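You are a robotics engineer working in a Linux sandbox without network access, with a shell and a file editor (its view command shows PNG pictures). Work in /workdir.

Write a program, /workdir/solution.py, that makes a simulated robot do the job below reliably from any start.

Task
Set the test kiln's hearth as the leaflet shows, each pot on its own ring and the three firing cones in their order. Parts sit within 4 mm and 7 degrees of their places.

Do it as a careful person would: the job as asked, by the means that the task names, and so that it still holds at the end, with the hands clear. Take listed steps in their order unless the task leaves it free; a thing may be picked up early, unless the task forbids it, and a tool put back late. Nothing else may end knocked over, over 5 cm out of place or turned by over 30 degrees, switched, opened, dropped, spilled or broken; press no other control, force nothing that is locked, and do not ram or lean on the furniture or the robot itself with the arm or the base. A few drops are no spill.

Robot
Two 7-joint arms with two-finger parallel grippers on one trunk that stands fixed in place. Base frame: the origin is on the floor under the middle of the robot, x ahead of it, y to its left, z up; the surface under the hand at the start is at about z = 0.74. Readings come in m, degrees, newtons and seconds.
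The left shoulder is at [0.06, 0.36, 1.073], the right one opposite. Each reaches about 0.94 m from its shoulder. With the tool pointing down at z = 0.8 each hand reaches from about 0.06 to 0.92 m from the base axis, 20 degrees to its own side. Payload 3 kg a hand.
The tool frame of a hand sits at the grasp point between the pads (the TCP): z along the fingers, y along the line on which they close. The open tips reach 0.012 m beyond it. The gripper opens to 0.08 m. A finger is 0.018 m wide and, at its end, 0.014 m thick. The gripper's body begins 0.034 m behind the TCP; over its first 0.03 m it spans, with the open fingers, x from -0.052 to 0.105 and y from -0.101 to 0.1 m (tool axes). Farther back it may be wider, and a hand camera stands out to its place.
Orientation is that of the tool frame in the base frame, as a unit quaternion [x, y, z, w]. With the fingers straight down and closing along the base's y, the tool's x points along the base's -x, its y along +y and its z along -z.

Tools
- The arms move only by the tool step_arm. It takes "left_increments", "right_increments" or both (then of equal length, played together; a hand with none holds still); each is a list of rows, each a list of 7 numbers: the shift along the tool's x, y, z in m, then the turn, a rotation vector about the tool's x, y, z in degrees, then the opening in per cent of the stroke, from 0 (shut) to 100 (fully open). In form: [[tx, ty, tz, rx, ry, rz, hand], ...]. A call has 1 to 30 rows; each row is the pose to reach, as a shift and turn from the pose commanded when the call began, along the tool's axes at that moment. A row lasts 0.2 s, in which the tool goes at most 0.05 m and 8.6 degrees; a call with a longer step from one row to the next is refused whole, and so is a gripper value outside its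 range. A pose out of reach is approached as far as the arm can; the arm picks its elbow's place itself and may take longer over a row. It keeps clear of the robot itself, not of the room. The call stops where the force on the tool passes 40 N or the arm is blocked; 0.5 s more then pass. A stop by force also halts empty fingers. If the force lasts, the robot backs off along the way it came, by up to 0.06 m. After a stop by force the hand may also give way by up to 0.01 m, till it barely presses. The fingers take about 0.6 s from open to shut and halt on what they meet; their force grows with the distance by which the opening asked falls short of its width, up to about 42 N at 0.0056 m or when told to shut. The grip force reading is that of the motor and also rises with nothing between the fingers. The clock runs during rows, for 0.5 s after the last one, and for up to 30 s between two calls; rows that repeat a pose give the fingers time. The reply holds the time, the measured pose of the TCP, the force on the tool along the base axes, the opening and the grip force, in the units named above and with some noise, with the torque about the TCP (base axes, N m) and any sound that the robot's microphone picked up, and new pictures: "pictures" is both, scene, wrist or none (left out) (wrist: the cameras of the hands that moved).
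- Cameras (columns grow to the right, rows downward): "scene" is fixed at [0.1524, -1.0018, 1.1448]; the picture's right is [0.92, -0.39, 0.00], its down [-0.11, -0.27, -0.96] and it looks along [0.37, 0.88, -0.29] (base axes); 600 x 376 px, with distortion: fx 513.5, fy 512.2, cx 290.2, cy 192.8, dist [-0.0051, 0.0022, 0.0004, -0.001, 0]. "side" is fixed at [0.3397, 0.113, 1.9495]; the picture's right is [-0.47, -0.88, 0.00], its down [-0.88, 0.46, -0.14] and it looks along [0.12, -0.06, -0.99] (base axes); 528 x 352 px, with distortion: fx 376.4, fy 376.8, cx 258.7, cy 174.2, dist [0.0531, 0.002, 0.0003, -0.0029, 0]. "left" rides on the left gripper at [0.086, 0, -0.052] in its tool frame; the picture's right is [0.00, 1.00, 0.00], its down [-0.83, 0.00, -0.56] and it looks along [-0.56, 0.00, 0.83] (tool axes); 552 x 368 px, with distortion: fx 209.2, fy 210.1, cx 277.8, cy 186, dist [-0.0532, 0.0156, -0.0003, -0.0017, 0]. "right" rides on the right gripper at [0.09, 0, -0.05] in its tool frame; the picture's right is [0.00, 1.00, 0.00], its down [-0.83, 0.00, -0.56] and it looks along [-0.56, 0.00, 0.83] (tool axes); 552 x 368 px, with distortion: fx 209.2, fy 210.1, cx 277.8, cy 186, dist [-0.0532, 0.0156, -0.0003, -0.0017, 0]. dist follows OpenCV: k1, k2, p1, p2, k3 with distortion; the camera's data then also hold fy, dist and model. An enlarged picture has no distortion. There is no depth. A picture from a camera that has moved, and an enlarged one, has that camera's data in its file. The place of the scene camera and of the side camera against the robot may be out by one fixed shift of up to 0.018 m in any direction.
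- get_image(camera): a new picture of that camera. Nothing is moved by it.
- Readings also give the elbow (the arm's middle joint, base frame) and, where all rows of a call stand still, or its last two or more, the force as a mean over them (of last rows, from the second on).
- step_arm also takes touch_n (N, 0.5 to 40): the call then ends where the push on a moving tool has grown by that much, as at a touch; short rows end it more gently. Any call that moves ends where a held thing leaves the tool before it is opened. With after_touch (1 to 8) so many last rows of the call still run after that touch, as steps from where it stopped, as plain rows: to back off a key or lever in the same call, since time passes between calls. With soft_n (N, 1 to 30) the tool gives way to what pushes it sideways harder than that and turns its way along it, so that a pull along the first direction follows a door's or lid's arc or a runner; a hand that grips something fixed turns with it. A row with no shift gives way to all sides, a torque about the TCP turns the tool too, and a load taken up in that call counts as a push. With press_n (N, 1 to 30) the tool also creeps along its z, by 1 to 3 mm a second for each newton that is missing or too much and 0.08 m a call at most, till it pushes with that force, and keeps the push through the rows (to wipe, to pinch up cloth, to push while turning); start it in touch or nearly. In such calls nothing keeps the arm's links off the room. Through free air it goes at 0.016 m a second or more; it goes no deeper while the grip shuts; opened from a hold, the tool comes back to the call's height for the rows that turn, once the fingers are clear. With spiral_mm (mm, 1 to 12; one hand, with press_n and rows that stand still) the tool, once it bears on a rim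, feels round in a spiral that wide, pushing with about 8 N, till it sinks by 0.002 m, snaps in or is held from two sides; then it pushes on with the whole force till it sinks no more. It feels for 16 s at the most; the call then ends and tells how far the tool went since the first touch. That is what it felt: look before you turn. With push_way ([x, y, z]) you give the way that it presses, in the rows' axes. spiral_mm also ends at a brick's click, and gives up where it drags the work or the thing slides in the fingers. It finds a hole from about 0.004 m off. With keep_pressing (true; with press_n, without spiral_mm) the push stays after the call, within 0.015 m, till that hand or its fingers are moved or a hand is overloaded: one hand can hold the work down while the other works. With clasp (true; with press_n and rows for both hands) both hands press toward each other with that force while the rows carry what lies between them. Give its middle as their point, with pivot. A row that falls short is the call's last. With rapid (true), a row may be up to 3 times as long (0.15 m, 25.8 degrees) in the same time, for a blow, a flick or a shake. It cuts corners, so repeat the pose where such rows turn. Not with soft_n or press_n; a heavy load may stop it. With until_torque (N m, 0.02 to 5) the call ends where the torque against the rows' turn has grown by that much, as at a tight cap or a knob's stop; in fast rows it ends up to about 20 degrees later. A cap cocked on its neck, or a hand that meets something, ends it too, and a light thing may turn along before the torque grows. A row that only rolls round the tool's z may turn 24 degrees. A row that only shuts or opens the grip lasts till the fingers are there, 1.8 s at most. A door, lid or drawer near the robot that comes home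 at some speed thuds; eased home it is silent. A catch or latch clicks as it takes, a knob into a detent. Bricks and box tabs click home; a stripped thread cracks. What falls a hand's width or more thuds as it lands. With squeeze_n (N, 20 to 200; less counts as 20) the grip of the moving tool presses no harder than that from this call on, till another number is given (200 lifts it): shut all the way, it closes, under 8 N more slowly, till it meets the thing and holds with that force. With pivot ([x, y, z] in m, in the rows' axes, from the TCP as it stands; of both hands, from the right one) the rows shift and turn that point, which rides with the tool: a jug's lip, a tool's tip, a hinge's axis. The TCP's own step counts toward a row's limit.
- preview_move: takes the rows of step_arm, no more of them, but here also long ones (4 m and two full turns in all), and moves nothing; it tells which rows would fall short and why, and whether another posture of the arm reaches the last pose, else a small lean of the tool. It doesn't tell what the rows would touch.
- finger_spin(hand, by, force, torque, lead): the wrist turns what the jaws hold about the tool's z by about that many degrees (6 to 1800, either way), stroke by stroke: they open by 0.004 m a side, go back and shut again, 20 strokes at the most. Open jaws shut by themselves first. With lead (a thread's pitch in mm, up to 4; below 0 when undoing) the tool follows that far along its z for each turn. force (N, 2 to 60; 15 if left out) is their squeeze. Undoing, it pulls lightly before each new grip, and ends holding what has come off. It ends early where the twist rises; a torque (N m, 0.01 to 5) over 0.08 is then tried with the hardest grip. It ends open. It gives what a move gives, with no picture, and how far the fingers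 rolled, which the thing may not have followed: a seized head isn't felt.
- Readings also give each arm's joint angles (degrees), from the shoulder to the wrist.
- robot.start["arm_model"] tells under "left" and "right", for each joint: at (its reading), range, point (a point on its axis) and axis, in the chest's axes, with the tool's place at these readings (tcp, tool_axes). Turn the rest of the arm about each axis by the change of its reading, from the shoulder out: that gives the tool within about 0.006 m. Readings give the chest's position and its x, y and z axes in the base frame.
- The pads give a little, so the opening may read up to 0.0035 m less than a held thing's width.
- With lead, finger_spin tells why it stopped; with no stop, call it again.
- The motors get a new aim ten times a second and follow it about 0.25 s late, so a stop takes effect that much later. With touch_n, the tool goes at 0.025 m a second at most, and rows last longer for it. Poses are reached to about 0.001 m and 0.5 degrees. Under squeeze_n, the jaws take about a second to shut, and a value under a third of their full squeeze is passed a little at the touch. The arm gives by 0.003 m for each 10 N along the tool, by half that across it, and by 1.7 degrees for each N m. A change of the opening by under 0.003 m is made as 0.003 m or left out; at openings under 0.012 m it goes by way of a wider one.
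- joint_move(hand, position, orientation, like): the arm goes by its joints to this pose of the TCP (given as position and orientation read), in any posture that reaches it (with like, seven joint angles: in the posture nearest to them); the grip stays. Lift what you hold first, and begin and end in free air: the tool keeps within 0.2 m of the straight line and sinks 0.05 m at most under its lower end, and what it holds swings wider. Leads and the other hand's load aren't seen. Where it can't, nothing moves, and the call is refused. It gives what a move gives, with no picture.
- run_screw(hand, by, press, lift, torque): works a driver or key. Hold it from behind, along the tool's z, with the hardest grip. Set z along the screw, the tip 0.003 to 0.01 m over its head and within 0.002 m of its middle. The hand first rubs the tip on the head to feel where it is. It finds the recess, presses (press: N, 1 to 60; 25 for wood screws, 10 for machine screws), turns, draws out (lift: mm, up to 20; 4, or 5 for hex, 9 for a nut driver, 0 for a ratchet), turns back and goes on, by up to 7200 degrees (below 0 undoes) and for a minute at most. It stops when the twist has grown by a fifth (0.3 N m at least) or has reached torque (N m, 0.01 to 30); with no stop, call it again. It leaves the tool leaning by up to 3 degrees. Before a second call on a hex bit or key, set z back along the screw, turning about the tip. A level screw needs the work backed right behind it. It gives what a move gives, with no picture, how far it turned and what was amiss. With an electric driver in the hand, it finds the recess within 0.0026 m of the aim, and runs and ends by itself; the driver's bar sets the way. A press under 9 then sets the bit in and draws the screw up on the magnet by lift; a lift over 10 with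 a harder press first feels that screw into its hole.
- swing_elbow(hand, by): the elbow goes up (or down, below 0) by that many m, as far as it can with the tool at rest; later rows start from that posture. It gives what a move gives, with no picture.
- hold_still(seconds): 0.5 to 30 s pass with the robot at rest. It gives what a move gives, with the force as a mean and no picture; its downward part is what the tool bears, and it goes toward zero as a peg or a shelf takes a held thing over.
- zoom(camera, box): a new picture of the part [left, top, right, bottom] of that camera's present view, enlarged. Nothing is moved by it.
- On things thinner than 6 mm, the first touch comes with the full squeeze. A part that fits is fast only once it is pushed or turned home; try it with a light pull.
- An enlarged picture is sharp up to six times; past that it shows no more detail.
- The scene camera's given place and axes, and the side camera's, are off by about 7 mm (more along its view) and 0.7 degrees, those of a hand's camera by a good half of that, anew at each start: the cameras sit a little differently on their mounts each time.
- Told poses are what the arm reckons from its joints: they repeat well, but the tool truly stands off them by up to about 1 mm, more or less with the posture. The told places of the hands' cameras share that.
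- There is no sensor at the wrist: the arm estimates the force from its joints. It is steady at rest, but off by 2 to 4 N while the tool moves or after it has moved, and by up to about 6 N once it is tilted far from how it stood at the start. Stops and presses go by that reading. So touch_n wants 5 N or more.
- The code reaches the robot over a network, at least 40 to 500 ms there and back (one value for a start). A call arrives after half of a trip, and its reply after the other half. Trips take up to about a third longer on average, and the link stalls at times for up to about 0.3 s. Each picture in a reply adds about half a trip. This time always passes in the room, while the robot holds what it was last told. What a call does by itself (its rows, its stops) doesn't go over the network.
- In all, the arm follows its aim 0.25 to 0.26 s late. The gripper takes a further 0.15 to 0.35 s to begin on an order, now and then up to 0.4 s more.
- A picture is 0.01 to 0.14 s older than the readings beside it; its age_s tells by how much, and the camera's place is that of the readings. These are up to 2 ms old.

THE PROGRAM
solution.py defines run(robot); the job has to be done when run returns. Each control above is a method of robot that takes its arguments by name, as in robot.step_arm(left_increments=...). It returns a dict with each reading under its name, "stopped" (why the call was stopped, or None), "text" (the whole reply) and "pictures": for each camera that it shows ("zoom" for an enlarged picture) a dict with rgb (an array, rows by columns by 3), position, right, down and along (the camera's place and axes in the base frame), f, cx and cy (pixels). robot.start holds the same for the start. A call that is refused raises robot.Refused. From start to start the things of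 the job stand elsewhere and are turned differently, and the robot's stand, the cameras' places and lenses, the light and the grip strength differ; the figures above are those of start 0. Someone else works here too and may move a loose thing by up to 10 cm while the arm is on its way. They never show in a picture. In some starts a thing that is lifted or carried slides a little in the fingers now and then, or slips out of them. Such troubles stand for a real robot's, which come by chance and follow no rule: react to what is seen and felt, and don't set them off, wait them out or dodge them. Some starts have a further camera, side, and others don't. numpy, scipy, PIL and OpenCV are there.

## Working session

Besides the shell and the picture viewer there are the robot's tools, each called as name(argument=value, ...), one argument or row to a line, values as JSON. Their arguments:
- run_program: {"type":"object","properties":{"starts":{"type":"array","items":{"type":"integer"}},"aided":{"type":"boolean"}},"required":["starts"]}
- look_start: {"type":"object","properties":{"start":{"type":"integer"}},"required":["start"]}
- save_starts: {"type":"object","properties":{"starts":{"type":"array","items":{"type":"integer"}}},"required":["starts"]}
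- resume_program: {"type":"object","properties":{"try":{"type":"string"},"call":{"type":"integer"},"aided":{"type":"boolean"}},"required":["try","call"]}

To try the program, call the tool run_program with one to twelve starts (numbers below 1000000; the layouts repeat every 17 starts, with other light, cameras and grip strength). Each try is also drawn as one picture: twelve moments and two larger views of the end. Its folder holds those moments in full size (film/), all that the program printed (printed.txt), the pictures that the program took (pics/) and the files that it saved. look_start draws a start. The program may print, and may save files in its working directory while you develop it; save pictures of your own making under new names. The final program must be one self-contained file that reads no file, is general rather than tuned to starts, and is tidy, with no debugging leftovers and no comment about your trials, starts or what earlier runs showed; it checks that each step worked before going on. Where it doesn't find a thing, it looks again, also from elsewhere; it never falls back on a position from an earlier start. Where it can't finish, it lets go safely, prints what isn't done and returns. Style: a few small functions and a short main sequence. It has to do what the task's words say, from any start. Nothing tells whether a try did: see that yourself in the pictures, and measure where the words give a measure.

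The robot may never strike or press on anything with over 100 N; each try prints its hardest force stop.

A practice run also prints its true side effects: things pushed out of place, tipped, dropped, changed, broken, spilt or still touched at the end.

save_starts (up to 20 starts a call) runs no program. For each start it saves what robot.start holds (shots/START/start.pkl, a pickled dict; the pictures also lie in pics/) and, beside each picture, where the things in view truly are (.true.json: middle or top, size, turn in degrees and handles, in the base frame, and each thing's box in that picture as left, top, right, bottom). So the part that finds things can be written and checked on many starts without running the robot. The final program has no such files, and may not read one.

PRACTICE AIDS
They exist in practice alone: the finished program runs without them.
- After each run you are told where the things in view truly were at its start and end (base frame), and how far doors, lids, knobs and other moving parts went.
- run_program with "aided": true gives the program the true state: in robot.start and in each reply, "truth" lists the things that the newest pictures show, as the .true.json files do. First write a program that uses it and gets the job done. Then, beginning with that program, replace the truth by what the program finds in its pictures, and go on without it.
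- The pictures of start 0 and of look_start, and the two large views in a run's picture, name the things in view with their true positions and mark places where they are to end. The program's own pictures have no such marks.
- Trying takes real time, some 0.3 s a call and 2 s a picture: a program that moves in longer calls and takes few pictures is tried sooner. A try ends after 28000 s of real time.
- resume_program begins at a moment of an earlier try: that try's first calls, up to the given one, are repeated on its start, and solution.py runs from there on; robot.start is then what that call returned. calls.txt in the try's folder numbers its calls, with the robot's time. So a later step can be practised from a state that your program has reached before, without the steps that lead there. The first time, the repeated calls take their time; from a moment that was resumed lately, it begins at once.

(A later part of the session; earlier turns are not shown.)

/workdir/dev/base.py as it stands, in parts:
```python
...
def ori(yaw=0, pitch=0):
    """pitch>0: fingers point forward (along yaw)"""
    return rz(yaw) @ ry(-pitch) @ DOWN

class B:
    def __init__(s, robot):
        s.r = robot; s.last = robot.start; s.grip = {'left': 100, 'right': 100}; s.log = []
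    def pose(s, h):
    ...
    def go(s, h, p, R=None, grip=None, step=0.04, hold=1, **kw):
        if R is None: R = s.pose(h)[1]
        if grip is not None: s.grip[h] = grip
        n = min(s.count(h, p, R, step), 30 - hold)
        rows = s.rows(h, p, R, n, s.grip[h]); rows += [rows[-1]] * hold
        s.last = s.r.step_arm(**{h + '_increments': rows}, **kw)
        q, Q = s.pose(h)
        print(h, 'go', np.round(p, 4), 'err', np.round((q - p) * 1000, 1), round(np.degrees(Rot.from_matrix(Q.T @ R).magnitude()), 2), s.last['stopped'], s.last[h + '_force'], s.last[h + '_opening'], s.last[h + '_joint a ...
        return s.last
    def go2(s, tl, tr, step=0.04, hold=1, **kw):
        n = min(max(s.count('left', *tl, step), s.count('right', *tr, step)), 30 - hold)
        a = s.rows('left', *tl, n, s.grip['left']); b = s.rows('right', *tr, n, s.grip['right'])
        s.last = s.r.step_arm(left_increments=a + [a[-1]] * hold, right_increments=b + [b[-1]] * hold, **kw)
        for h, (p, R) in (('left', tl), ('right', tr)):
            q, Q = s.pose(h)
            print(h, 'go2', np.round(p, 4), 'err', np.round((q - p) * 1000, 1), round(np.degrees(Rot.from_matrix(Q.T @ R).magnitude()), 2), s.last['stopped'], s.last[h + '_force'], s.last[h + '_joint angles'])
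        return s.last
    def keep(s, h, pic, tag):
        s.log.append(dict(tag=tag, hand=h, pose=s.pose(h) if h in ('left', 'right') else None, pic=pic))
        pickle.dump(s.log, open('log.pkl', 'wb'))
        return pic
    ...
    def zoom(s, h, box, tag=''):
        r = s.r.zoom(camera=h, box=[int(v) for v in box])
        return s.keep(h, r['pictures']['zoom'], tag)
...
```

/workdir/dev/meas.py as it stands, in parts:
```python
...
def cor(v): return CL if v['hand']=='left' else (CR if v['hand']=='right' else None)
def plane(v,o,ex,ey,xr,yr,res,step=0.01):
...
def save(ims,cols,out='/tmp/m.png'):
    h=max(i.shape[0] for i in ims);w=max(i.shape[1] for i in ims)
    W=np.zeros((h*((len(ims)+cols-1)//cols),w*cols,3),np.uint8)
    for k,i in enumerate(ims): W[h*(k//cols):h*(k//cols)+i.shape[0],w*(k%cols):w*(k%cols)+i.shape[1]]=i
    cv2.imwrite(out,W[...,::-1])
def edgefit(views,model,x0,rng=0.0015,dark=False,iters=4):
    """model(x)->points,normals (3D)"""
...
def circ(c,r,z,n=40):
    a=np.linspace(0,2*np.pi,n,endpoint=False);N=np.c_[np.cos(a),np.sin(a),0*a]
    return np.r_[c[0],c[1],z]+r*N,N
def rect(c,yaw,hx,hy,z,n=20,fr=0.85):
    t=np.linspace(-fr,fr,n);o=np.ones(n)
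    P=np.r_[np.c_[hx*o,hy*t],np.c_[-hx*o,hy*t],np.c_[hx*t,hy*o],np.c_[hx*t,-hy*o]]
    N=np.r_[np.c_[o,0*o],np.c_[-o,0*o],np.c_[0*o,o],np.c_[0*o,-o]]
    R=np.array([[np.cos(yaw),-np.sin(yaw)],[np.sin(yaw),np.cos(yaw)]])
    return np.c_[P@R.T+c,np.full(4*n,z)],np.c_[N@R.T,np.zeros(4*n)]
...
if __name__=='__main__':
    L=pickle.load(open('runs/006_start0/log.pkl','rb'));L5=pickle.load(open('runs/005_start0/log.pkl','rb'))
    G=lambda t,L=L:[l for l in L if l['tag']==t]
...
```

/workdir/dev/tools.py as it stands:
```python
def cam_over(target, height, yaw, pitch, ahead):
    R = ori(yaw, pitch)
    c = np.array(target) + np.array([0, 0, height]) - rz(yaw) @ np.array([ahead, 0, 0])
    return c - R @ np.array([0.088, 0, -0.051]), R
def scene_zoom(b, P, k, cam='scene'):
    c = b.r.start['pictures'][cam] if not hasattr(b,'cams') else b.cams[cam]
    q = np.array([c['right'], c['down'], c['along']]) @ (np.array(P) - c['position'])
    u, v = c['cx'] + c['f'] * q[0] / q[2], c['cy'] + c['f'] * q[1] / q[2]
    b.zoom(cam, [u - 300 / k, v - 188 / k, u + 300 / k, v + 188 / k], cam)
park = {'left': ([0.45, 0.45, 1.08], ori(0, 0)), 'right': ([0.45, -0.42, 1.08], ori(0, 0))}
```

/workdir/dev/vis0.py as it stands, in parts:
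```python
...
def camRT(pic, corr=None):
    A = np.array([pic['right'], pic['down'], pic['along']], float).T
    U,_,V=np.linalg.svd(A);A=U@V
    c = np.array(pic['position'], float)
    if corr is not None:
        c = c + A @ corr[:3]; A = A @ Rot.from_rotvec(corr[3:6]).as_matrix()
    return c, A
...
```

View /tmp/m.png

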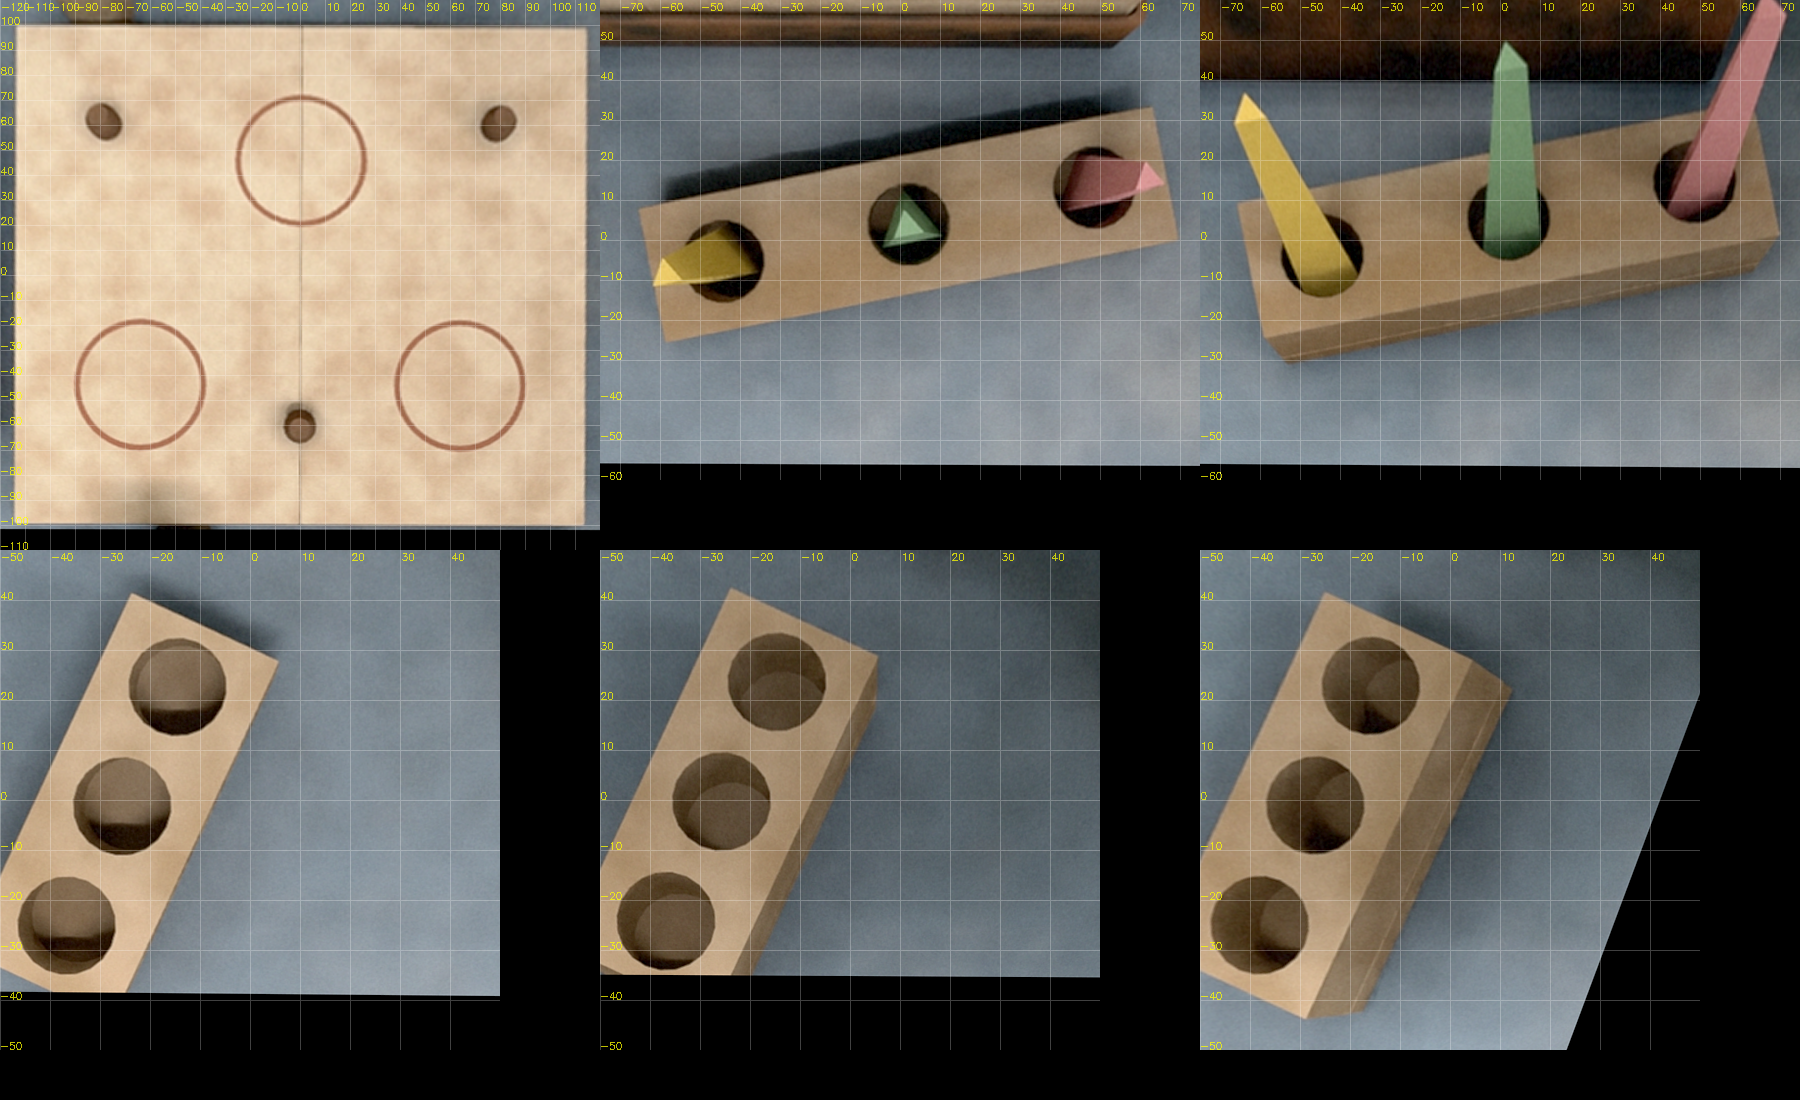

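```bash
cd /workdir; cat > dev/meas2.py <<'E'
import sys; sys.path.insert(0,'dev')
from meas import *
L=pickle.load(open('runs/006_start0/log.pkl','rb'));L5=pickle.load(open('runs/005_start0/log.pkl','rb'))
G=lambda t,L=L:[l for l in L if l['tag']==t]
def block(x):
    c=x[:2];yaw=x[2];u=np.array([-np.sin(yaw),np.cos(yaw)])
    parts=[rect(c,yaw,x[3],x[4],x[5])]+[circ(c+k*x[6]*u,x[7],x[5],24) for k in(-1,0,1)]
    return np.concatenate([p[0] for p in parts]),np.concatenate([p[1] for p in parts])
x,e=edgefit(G('holder'),block,[0.384,0.096,np.radians(65),0.016,0.039,0.757,0.026,0.0096],0.002);print('holder',x*1000,e)
x,e=edgefit(G('rack'),block,[0.434,-0.062,np.radians(11),0.0165,0.065,0.757,0.047,0.01],0.002);print('rack',x*1000,e)
rk=x
def prof(v,P,xr,yr,res=0.0002):
    c,_=camRT(v['pic'],cor(v));d=np.r_[np.array(P[:2])-c[:2],0];d/=np.linalg.norm(d)
    print('elev',np.degrees(np.arctan2(c[2]-0.77,np.linalg.norm(np.array(P[:2])-c[:2]))))
    return plane(v,[P[0],P[1],0.74],np.array([d[1],-d[0],0]),np.array([0,0,1.]),xr,yr,res)
S=G('scene',L5)
ims=[prof(S[i],P,(-.04,.04),(-.02,.095)) for i,P in ((0,[0.384,-0.342]),(1,[0.565,-0.507]),(2,[0.651,-0.493]),(3,[0.484,-0.407]))]
ims+=[prof(S[4],[0.464,0.054],(-.04,.04),(0,.12)),prof(S[6],[0.434,-0.062],(-.04,.04),(-.02,.095)),prof(G('prop')[0],[0.464,0.43],(-.04,.04),(0,.12)),prof(G('rack')[2],[0.434,-0.062],(-.04,.04),(-.02,.095))]
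save(ims,4)
E
python3 dev/meas2.py
```

```text
holder [ 383.77   95.43 1136.45   16.08   39.13  758.22   26.01    9.64] 0.3132974091898698
rack [434.04 -62.05 197.23  16.98  64.91 758.08  46.8   10.18] 0.24991397484483072
elev 28.190849281538537
elev 30.188974685821556
elev 27.750057728502306
elev 28.82734180223654
elev 18.802320833351413
elev 20.908209351604814
elev 50.65457588268703
elev 58.5936571603503
```

View /tmp/m.png

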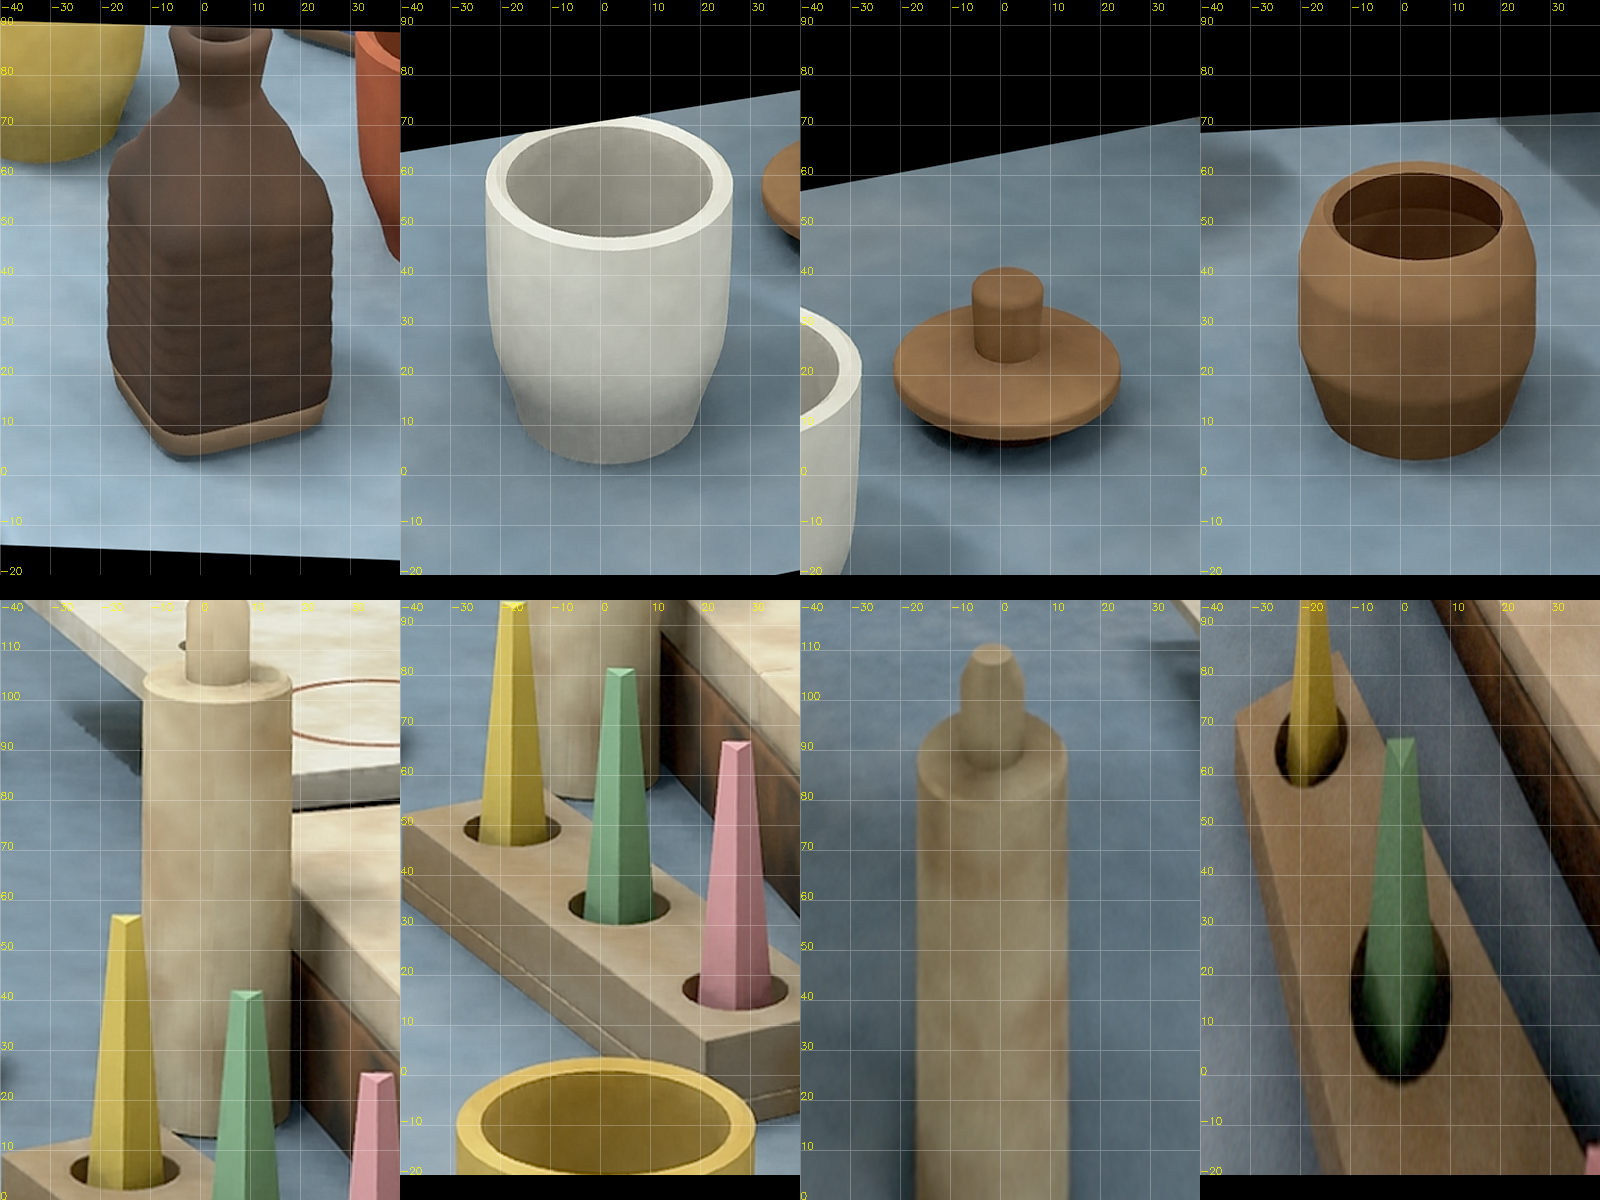

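```bash
cd /workdir; python3 - <<'E'
import re
s=open('dev/base.py').read()
s=s.replace("        print(h, 'go',","        if s.verbose or s.last['stopped'] or np.linalg.norm(q-p)>0.003: print(h, 'go',")
s=s.replace("            print(h, 'go2',","            if s.verbose or s.last['stopped'] or np.linalg.norm(q-p)>0.003: print(h, 'go2',")
s=s.replace("s.log = []","s.log = []; s.verbose = False")
open('dev/base.py','w').write(s)
E
cat > dev/e1.py <<'E'
def run(robot):
    b = B(robot)
    pickle.dump(robot.start.get('truth'), open('truth.pkl','wb'))
    for (l, r, pitch) in (([0.52, 0.40, 1.08], [0.52, -0.12, 1.08], -15), ([0.64, 0.36, 1.08], [0.64, -0.16, 1.08], -10), ([0.64, 0.12, 1.08], [0.64, -0.40, 1.08], -10), ([0.52, 0.10, 1.08], [0.52, -0.44, 1.08], -15)):
        r = b.go2((l, ori(0, pitch)), (r, ori(0, pitch)), hold=1, pictures='wrist')
        for h in ('left', 'right'): b.keep(h, r['pictures'][h], 'survey')
        if l[1] == 0.36: b.zoom('left', [140, 160, 440, 360], 'leaflet')
E
cat dev/base.py dev/tools.py dev/e1.py > solution.py
```

```text
(no output)
```

run_program(
  starts=[0,1,2,3,4,5,6,7,8],
  aided=true,
)

```text
start 0: the program ran to its end; ended at 8 s after 5 calls; force stops 0; side effects: none; picture: runs/007_start0/film.png
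truly, at the start (base frame, m): tall kiln prop middle [0.464, 0.43, 0.793], turned 45.0 degrees; tall kiln prop middle [0.464, 0.054, 0.793], turned -160.0 degrees; tall kiln prop middle [0.713, 0.093, 0.793], turned -66.0 degrees; green bud bottle middle [0.749, -0.073, 0.778], turned 137.0 degrees; black bud bottle middle [0.384, -0.342, 0.778], turned 93.0 degrees; blue bud bottle middle [0.475, -0.197, 0.778], turned 37.0 degrees; three-ring kiln shelf middle [0.577, 0.236, 0.779], turned -87.0 degrees; short kiln prop middle [0.799, 0.042, 0.779], turned -106.0 degrees; short kiln prop middle [0.441, 0.294, 0.779], turned 46.0 degrees; short kiln prop middle [0.41, 0.216, 0.779], turned -105.0 degrees; white sake cup middle [0.565, -0.507, 0.763], turned 172.0 degrees; red sake cup middle [0.457, -0.3, 0.763], turned 154.0 degrees; yellow sake cup middle [0.383, -0.22, 0.763], turned 3.0 degrees; top kiln shelf middle [0.62, -0.265, 0.779], turned -90.0 degrees; brown salt jar middle [0.484, -0.407, 0.759], turned 88.0 degrees; salt jar lid middle [0.651, -0.493, 0.753], turned 178.0 degrees
truly, at the end (base frame, m): tall kiln prop middle [0.464, 0.43, 0.793], turned 45.0 degrees; tall kiln prop middle [0.464, 0.054, 0.793], turned -160.0 degrees; tall kiln prop middle [0.713, 0.093, 0.793], turned -66.0 degrees; green bud bottle middle [0.749, -0.073, 0.778], turned 137.0 degrees; black bud bottle middle [0.384, -0.342, 0.778], turned 93.0 degrees; blue bud bottle middle [0.475, -0.197, 0.778], turned 37.0 degrees; three-ring kiln shelf middle [0.577, 0.236, 0.779], turned -87.0 degrees; short kiln prop middle [0.799, 0.042, 0.779], turned -106.0 degrees; short kiln prop middle [0.441, 0.294, 0.779], turned 46.0 degrees; short kiln prop middle [0.41,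 0.216, 0.779], turned -105.0 degrees; white sake cup middle [0.565, -0.507, 0.763], turned 172.0 degrees; red sake cup middle [0.457, -0.3, 0.763], turned 154.0 degrees; yellow sake cup middle [0.383, -0.22, 0.763], turned 3.0 degrees; top kiln shelf middle [0.62, -0.265, 0.779], turned -90.0 degrees; brown salt jar middle [0.484, -0.407, 0.759], turned 88.0 degrees; salt jar lid middle [0.651, -0.493, 0.753], turned 178.0 degrees

start 1: the program ran to its end; ended at 10 s after 5 calls; force stops 0; side effects: none; picture: runs/007_start1/film.png
truly, at the start (base frame, m): tall kiln prop middle [0.457, 0.108, 0.793], turned -40.0 degrees; tall kiln prop middle [0.38, 0.465, 0.793], turned 152.0 degrees; tall kiln prop middle [0.54, 0.239, 0.793], turned -58.0 degrees; green bud bottle middle [0.5, -0.213, 0.778], turned -69.0 degrees; black bud bottle middle [0.373, -0.152, 0.778], turned 109.0 degrees; blue bud bottle middle [0.75, -0.006, 0.778], turned 158.0 degrees; three-ring kiln shelf middle [0.672, 0.347, 0.779], turned -84.0 degrees; short kiln prop middle [0.455, 0.285, 0.779], turned 7.0 degrees; short kiln prop middle [0.568, 0.185, 0.779], turned -26.0 degrees; short kiln prop middle [0.4, 0.19, 0.779], turned -18.0 degrees; white sake cup middle [0.387, -0.327, 0.763], turned 47.0 degrees; red sake cup middle [0.447, -0.429, 0.763], turned -137.0 degrees; yellow sake cup middle [0.472, -0.134, 0.763], turned 68.0 degrees; top kiln shelf middle [0.632, -0.236, 0.779], turned -91.0 degrees; brown salt jar middle [0.619, -0.436, 0.759], turned -10.0 degrees; salt jar lid middle [0.688, -0.339, 0.753], turned 59.0 degrees
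truly, at the end (base frame, m): tall kiln prop middle [0.457, 0.108, 0.793], turned -40.0 degrees; tall kiln prop middle [0.38, 0.465, 0.793], turned 152.0 degrees; tall kiln prop middle [0.54, 0.239, 0.793], turned -58.0 degrees; green bud bottle middle [0.5, -0.213, 0.778], turned -69.0 degrees; black bud bottle middle [0.373, -0.152, 0.778], turned 109.0 degrees; blue bud bottle middle [0.75, -0.006, 0.778], turned 158.0 degrees; three-ring kiln shelf middle [0.672, 0.347, 0.779], turned -84.0 degrees; short kiln prop middle [0.455, 0.285, 0.779], turned 7.0 degrees; short kiln prop middle [0.568, 0.185, 0.779], turned -26.0 degrees; short kiln prop middle [0.4, 0.19, 0.779], turned -18.0 degrees; white sake cup middle [0.387, -0.327, 0.763], turned 47.0 degrees; red sake cup middle [0.447, -0.429, 0.763], turned -137.0 degrees; yellow sake cup middle [0.472, -0.134, 0.763], turned 68.0 degrees; top kiln shelf middle [0.632, -0.236, 0.779], turned -91.0 degrees; brown salt jar middle [0.619, -0.436, 0.759], turned -10.0 degrees; salt jar lid middle [0.688, -0.339, 0.753], turned 59.0 degrees

start 2: the program ran to its end; ended at 11 s after 5 calls; force stops 0; side effects: none; picture: runs/007_start2/film.png
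truly, at the start (base frame, m): tall kiln prop middle [0.506, 0.323, 0.793], turned 1.0 degrees; tall kiln prop middle [0.758, 0.048, 0.793], turned -113.0 degrees; tall kiln prop middle [0.434, 0.315, 0.793], turned -46.0 degrees; green bud bottle middle [0.652, -0.524, 0.778], turned 154.0 degrees; black bud bottle middle [0.724, -0.524, 0.778], turned -176.0 degrees; blue bud bottle middle [0.837, -0.149, 0.778], turned 104.0 degrees; three-ring kiln shelf middle [0.711, 0.218, 0.779], turned -67.0 degrees; short kiln prop middle [0.536, 0.136, 0.779], turned 156.0 degrees; short kiln prop middle [0.506, 0.012, 0.779], turned 13.0 degrees; short kiln prop middle [0.608, 0.388, 0.779], turned 107.0 degrees; white sake cup middle [0.527, -0.374, 0.763], turned 35.0 degrees; red sake cup middle [0.518, -0.216, 0.763], turned -85.0 degrees; yellow sake cup middle [0.537, -0.293, 0.763], turned 24.0 degrees; top kiln shelf middle [0.67, -0.315, 0.779], turned -90.0 degrees; brown salt jar middle [0.561, -0.509, 0.759], turned 102.0 degrees; salt jar lid middle [0.739, -0.44, 0.753], turned 137.0 degrees
truly, at the end (base frame, m): tall kiln prop middle [0.506, 0.323, 0.793], turned 1.0 degrees; tall kiln prop middle [0.758, 0.048, 0.793], turned -113.0 degrees; tall kiln prop middle [0.434, 0.315, 0.793], turned -46.0 degrees; green bud bottle middle [0.652, -0.524, 0.778], turned 154.0 degrees; black bud bottle middle [0.724, -0.524, 0.778], turned -176.0 degrees; blue bud bottle middle [0.837, -0.149, 0.778], turned 104.0 degrees; three-ring kiln shelf middle [0.711, 0.218, 0.779], turned -67.0 degrees; short kiln prop middle [0.536, 0.136, 0.779], turned 156.0 degrees; short kiln prop middle [0.506, 0.012, 0.779], turned 13.0 degrees; short kiln prop middle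 [0.608, 0.388, 0.779], turned 107.0 degrees; white sake cup middle [0.527, -0.374, 0.763], turned 35.0 degrees; red sake cup middle [0.518, -0.216, 0.763], turned -85.0 degrees; yellow sake cup middle [0.537, -0.293, 0.763], turned 24.0 degrees; top kiln shelf middle [0.67, -0.315, 0.779], turned -90.0 degrees; brown salt jar middle [0.561, -0.509, 0.759], turned 102.0 degrees; salt jar lid middle [0.739, -0.44, 0.753], turned 137.0 degrees

start 3: the program ran to its end; ended at 10 s after 5 calls; force stops 0; side effects: none; picture: runs/007_start3/film.png
truly, at the start (base frame, m): tall kiln prop middle [0.514, 0.369, 0.793], turned 109.0 degrees; tall kiln prop middle [0.7, 0.269, 0.793], turned 132.0 degrees; tall kiln prop middle [0.633, 0.45, 0.793], turned -113.0 degrees; green bud bottle middle [0.594, -0.256, 0.778], turned -3.0 degrees; black bud bottle middle [0.77, -0.329, 0.778], turned 103.0 degrees; blue bud bottle middle [0.619, -0.096, 0.778], turned -74.0 degrees; three-ring kiln shelf middle [0.843, 0.318, 0.779], turned -96.0 degrees; short kiln prop middle [0.573, 0.383, 0.779], turned -172.0 degrees; short kiln prop middle [0.577, 0.445, 0.779], turned 29.0 degrees; short kiln prop middle [0.63, 0.53, 0.779], turned 11.0 degrees; white sake cup middle [0.52, -0.238, 0.763], turned 115.0 degrees; red sake cup middle [0.526, -0.123, 0.763], turned -88.0 degrees; yellow sake cup middle [0.598, -0.182, 0.763], turned 178.0 degrees; top kiln shelf middle [0.77, -0.164, 0.779], turned -90.0 degrees; brown salt jar middle [0.667, -0.325, 0.759], turned 103.0 degrees; salt jar lid middle [0.733, -0.443, 0.753], turned 64.0 degrees
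truly, at the end (base frame, m): tall kiln prop middle [0.514, 0.369, 0.793], turned 109.0 degrees; tall kiln prop middle [0.7, 0.269, 0.793], turned 132.0 degrees; tall kiln prop middle [0.633, 0.45, 0.793], turned -113.0 degrees; green bud bottle middle [0.594, -0.256, 0.778], turned -3.0 degrees; black bud bottle middle [0.77, -0.329, 0.778], turned 103.0 degrees; blue bud bottle middle [0.619, -0.096, 0.778], turned -74.0 degrees; three-ring kiln shelf middle [0.843, 0.318, 0.779], turned -96.0 degrees; short kiln prop middle [0.573, 0.383, 0.779], turned -172.0 degrees; short kiln prop middle [0.577, 0.445, 0.779], turned 29.0 degrees; short kiln prop middle [0.63, 0.53, 0.779], turned 11.0 degrees; white sake cup middle [0.52, -0.238, 0.763], turned 115.0 degrees; red sake cup middle [0.526, -0.123, 0.763], turned -88.0 degrees; yellow sake cup middle [0.598, -0.182, 0.763], turned 178.0 degrees; top kiln shelf middle [0.77, -0.164, 0.779], turned -90.0 degrees; brown salt jar middle [0.667, -0.325, 0.759], turned 103.0 degrees; salt jar lid middle [0.733, -0.443, 0.753], turned 64.0 degrees

start 4: the program ran to its end; ended at 12 s after 5 calls; force stops 0; side effects: none; picture: runs/007_start4/film.png
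truly, at the start (base frame, m): tall kiln prop middle [0.755, 0.066, 0.793], turned -152.0 degrees; tall kiln prop middle [0.451, 0.187, 0.793], turned 166.0 degrees; tall kiln prop middle [0.498, 0.11, 0.793], turned 68.0 degrees; green bud bottle middle [0.623, -0.499, 0.778], turned 94.0 degrees; black bud bottle middle [0.538, -0.452, 0.778], turned -69.0 degrees; blue bud bottle middle [0.457, -0.442, 0.778], turned 171.0 degrees; three-ring kiln shelf middle [0.651, 0.301, 0.779], turned -95.0 degrees; short kiln prop middle [0.416, 0.323, 0.779], turned -119.0 degrees; short kiln prop middle [0.556, 0.134, 0.779], turned 176.0 degrees; short kiln prop middle [0.525, 0.338, 0.779], turned 70.0 degrees; white sake cup middle [0.486, -0.339, 0.763], turned -87.0 degrees; red sake cup middle [0.521, -0.196, 0.763], turned -69.0 degrees; yellow sake cup middle [0.398, -0.306, 0.763], turned -154.0 degrees; top kiln shelf middle [0.652, -0.249, 0.779], turned -92.0 degrees; brown salt jar middle [0.74, -0.516, 0.759], turned -118.0 degrees; salt jar lid middle [0.431, -0.228, 0.753], turned 99.0 degrees
truly, at the end (base frame, m): tall kiln prop middle [0.755, 0.066, 0.793], turned -152.0 degrees; tall kiln prop middle [0.451, 0.187, 0.793], turned 166.0 degrees; tall kiln prop middle [0.498, 0.11, 0.793], turned 68.0 degrees; green bud bottle middle [0.623, -0.499, 0.778], turned 94.0 degrees; black bud bottle middle [0.538, -0.452, 0.778], turned -69.0 degrees; blue bud bottle middle [0.457, -0.442, 0.778], turned 171.0 degrees; three-ring kiln shelf middle [0.651, 0.301, 0.779], turned -95.0 degrees; short kiln prop middle [0.416, 0.323, 0.779], turned -119.0 degrees; short kiln prop middle [0.556, 0.134, 0.779], turned 176.0 degrees; short kiln prop middle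 [0.525, 0.338, 0.779], turned 70.0 degrees; white sake cup middle [0.486, -0.339, 0.763], turned -87.0 degrees; red sake cup middle [0.521, -0.196, 0.763], turned -69.0 degrees; yellow sake cup middle [0.398, -0.306, 0.763], turned -154.0 degrees; top kiln shelf middle [0.652, -0.249, 0.779], turned -92.0 degrees; brown salt jar middle [0.74, -0.516, 0.759], turned -118.0 degrees; salt jar lid middle [0.431, -0.228, 0.753], turned 99.0 degrees

start 5: the program ran to its end; ended at 9 s after 5 calls; force stops 0; side effects: none; picture: runs/007_start5/film.png
truly, at the start (base frame, m): tall kiln prop middle [0.558, 0.189, 0.793], turned -163.0 degrees; tall kiln prop middle [0.405, 0.079, 0.793], turned -47.0 degrees; tall kiln prop middle [0.54, 0.114, 0.793], turned -19.0 degrees; green bud bottle middle [0.823, -0.228, 0.778], turned 79.0 degrees; black bud bottle middle [0.501, -0.415, 0.778], turned -96.0 degrees; blue bud bottle middle [0.405, 0.0, 0.778], turned -165.0 degrees; three-ring kiln shelf middle [0.717, 0.176, 0.779], turned -104.0 degrees; short kiln prop middle [0.537, 0.353, 0.779], turned 87.0 degrees; short kiln prop middle [0.48, -0.012, 0.779], turned -133.0 degrees; short kiln prop middle [0.466, 0.086, 0.779], turned 100.0 degrees; white sake cup middle [0.462, -0.232, 0.763], turned -37.0 degrees; red sake cup middle [0.545, -0.214, 0.763], turned -178.0 degrees; yellow sake cup middle [0.542, -0.301, 0.763], turned 9.0 degrees; top kiln shelf middle [0.677, -0.3, 0.779], turned -89.0 degrees; brown salt jar middle [0.67, -0.477, 0.759], turned -176.0 degrees; salt jar lid middle [0.463, -0.514, 0.753], turned -71.0 degrees
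truly, at the end (base frame, m): tall kiln prop middle [0.558, 0.189, 0.793], turned -163.0 degrees; tall kiln prop middle [0.405, 0.079, 0.793], turned -47.0 degrees; tall kiln prop middle [0.54, 0.114, 0.793], turned -19.0 degrees; green bud bottle middle [0.823, -0.228, 0.778], turned 79.0 degrees; black bud bottle middle [0.501, -0.415, 0.778], turned -96.0 degrees; blue bud bottle middle [0.405, 0.0, 0.778], turned -165.0 degrees; three-ring kiln shelf middle [0.717, 0.176, 0.779], turned -104.0 degrees; short kiln prop middle [0.537, 0.353, 0.779], turned 87.0 degrees; short kiln prop middle [0.48, -0.012, 0.779], turned -133.0 degrees; short kiln prop middle [0.466, 0.086, 0.779], turned 100.0 degrees; white sake cup middle [0.462, -0.232, 0.763], turned -37.0 degrees; red sake cup middle [0.545, -0.214, 0.763], turned -178.0 degrees; yellow sake cup middle [0.542, -0.301, 0.763], turned 9.0 degrees; top kiln shelf middle [0.677, -0.3, 0.779], turned -89.0 degrees; brown salt jar middle [0.67, -0.477, 0.759], turned -176.0 degrees; salt jar lid middle [0.463, -0.514, 0.753], turned -71.0 degrees

start 6: the program ran to its end; ended at 11 s after 5 calls; force stops 0; side effects: none; picture: runs/007_start6/film.png
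truly, at the start (base frame, m): tall kiln prop middle [0.614, 0.165, 0.793], turned -26.0 degrees; tall kiln prop middle [0.569, 0.103, 0.793], turned 98.0 degrees; tall kiln prop middle [0.767, 0.336, 0.793], turned -85.0 degrees; green bud bottle middle [0.893, -0.407, 0.778], turned -15.0 degrees; black bud bottle middle [0.824, -0.521, 0.778], turned -131.0 degrees; blue bud bottle middle [0.714, -0.28, 0.778], turned 125.0 degrees; three-ring kiln shelf middle [0.895, 0.228, 0.779], turned -90.0 degrees; short kiln prop middle [0.552, 0.188, 0.779], turned 45.0 degrees; short kiln prop middle [0.685, 0.192, 0.779], turned -8.0 degrees; short kiln prop middle [0.546, -0.024, 0.779], turned 55.0 degrees; white sake cup middle [0.72, -0.401, 0.763], turned -97.0 degrees; red sake cup middle [0.609, -0.175, 0.763], turned -95.0 degrees; yellow sake cup middle [0.596, -0.277, 0.763], turned -64.0 degrees; top kiln shelf middle [0.856, -0.251, 0.779], turned -95.0 degrees; brown salt jar middle [0.719, -0.492, 0.759], turned -156.0 degrees; salt jar lid middle [0.809, -0.399, 0.753], turned -171.0 degrees
truly, at the end (base frame, m): tall kiln prop middle [0.614, 0.165, 0.793], turned -26.0 degrees; tall kiln prop middle [0.569, 0.103, 0.793], turned 98.0 degrees; tall kiln prop middle [0.767, 0.336, 0.793], turned -85.0 degrees; green bud bottle middle [0.893, -0.407, 0.778], turned -15.0 degrees; black bud bottle middle [0.824, -0.521, 0.778], turned -131.0 degrees; blue bud bottle middle [0.714, -0.28, 0.778], turned 125.0 degrees; three-ring kiln shelf middle [0.895, 0.228, 0.779], turned -90.0 degrees; short kiln prop middle [0.552, 0.188, 0.779], turned 45.0 degrees; short kiln prop middle [0.685, 0.192, 0.779], turned -8.0 degrees; short kiln prop middle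 [0.546, -0.024, 0.779], turned 55.0 degrees; white sake cup middle [0.72, -0.401, 0.763], turned -97.0 degrees; red sake cup middle [0.609, -0.175, 0.763], turned -95.0 degrees; yellow sake cup middle [0.596, -0.277, 0.763], turned -64.0 degrees; top kiln shelf middle [0.856, -0.251, 0.779], turned -95.0 degrees; brown salt jar middle [0.719, -0.492, 0.759], turned -156.0 degrees; salt jar lid middle [0.809, -0.399, 0.753], turned -171.0 degrees

start 7: the program ran to its end; ended at 9 s after 5 calls; force stops 0; side effects: none; picture: runs/007_start7/film.png
truly, at the start (base frame, m): tall kiln prop middle [0.605, 0.113, 0.793], turned -6.0 degrees; tall kiln prop middle [0.554, 0.421, 0.793], turned 174.0 degrees; tall kiln prop middle [0.596, 0.245, 0.793], turned 87.0 degrees; green bud bottle middle [0.65, -0.25, 0.778], turned 20.0 degrees; black bud bottle middle [0.685, -0.342, 0.778], turned -13.0 degrees; blue bud bottle middle [0.61, -0.07, 0.778], turned 11.0 degrees; three-ring kiln shelf middle [0.832, 0.293, 0.779], turned -84.0 degrees; short kiln prop middle [0.673, 0.3, 0.779], turned 129.0 degrees; short kiln prop middle [0.642, 0.185, 0.779], turned -56.0 degrees; short kiln prop middle [0.78, 0.45, 0.779], turned -143.0 degrees; white sake cup middle [0.62, -0.171, 0.763], turned -163.0 degrees; red sake cup middle [0.577, -0.289, 0.763], turned -31.0 degrees; yellow sake cup middle [0.54, -0.208, 0.763], turned 8.0 degrees; top kiln shelf middle [0.792, -0.191, 0.779], turned -89.0 degrees; brown salt jar middle [0.726, -0.448, 0.759], turned 110.0 degrees; salt jar lid middle [0.842, -0.389, 0.753], turned 119.0 degrees
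truly, at the end (base frame, m): tall kiln prop middle [0.605, 0.113, 0.793], turned -6.0 degrees; tall kiln prop middle [0.554, 0.421, 0.793], turned 174.0 degrees; tall kiln prop middle [0.596, 0.245, 0.793], turned 87.0 degrees; green bud bottle middle [0.65, -0.25, 0.778], turned 20.0 degrees; black bud bottle middle [0.685, -0.342, 0.778], turned -13.0 degrees; blue bud bottle middle [0.61, -0.07, 0.778], turned 11.0 degrees; three-ring kiln shelf middle [0.832, 0.293, 0.779], turned -84.0 degrees; short kiln prop middle [0.673, 0.3, 0.779], turned 129.0 degrees; short kiln prop middle [0.642, 0.185, 0.779], turned -56.0 degrees; short kiln prop middle [0.78, 0.45, 0.779], turned -143.0 degrees; white sake cup middle [0.62, -0.171, 0.763], turned -163.0 degrees; red sake cup middle [0.577, -0.289, 0.763], turned -31.0 degrees; yellow sake cup middle [0.54, -0.208, 0.763], turned 8.0 degrees; top kiln shelf middle [0.792, -0.191, 0.779], turned -89.0 degrees; brown salt jar middle [0.726, -0.448, 0.759], turned 110.0 degrees; salt jar lid middle [0.842, -0.389, 0.753], turned 119.0 degrees

start 8: the program ran to its end; ended at 10 s after 5 calls; force stops 0; side effects: none; picture: runs/007_start8/film.png
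truly, at the start (base frame, m): tall kiln prop middle [0.622, 0.171, 0.793], turned -132.0 degrees; tall kiln prop middle [0.585, 0.325, 0.793], turned 174.0 degrees; tall kiln prop middle [0.644, 0.34, 0.793], turned -113.0 degrees; green bud bottle middle [0.568, -0.174, 0.778], turned 109.0 degrees; black bud bottle middle [0.69, -0.534, 0.778], turned 179.0 degrees; blue bud bottle middle [0.502, -0.031, 0.778], turned -176.0 degrees; three-ring kiln shelf middle [0.827, 0.247, 0.779], turned -108.0 degrees; short kiln prop middle [0.611, 0.239, 0.779], turned 139.0 degrees; short kiln prop middle [0.606, -0.028, 0.779], turned 158.0 degrees; short kiln prop middle [0.523, 0.187, 0.779], turned 123.0 degrees; white sake cup middle [0.838, -0.532, 0.763], turned -111.0 degrees; red sake cup middle [0.577, -0.316, 0.763], turned 44.0 degrees; yellow sake cup middle [0.556, -0.442, 0.763], turned -81.0 degrees; top kiln shelf middle [0.812, -0.22, 0.779], turned -88.0 degrees; brown salt jar middle [0.667, -0.403, 0.759], turned -16.0 degrees; salt jar lid middle [0.855, -0.439, 0.753], turned -11.0 degrees
truly, at the end (base frame, m): tall kiln prop middle [0.622, 0.171, 0.793], turned -132.0 degrees; tall kiln prop middle [0.585, 0.325, 0.793], turned 174.0 degrees; tall kiln prop middle [0.644, 0.34, 0.793], turned -113.0 degrees; green bud bottle middle [0.568, -0.174, 0.778], turned 109.0 degrees; black bud bottle middle [0.69, -0.534, 0.778], turned 179.0 degrees; blue bud bottle middle [0.502, -0.031, 0.778], turned -176.0 degrees; three-ring kiln shelf middle [0.827, 0.247, 0.779], turned -108.0 degrees; short kiln prop middle [0.611, 0.239, 0.779], turned 139.0 degrees; short kiln prop middle [0.606, -0.028, 0.779], turned 158.0 degrees; short kiln prop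 middle [0.523, 0.187, 0.779], turned 123.0 degrees; white sake cup middle [0.838, -0.532, 0.763], turned -111.0 degrees; red sake cup middle [0.577, -0.316, 0.763], turned 44.0 degrees; yellow sake cup middle [0.556, -0.442, 0.763], turned -81.0 degrees; top kiln shelf middle [0.812, -0.22, 0.779], turned -88.0 degrees; brown salt jar middle [0.667, -0.403, 0.759], turned -16.0 degrees; salt jar lid middle [0.855, -0.439, 0.753], turned -11.0 degrees
```

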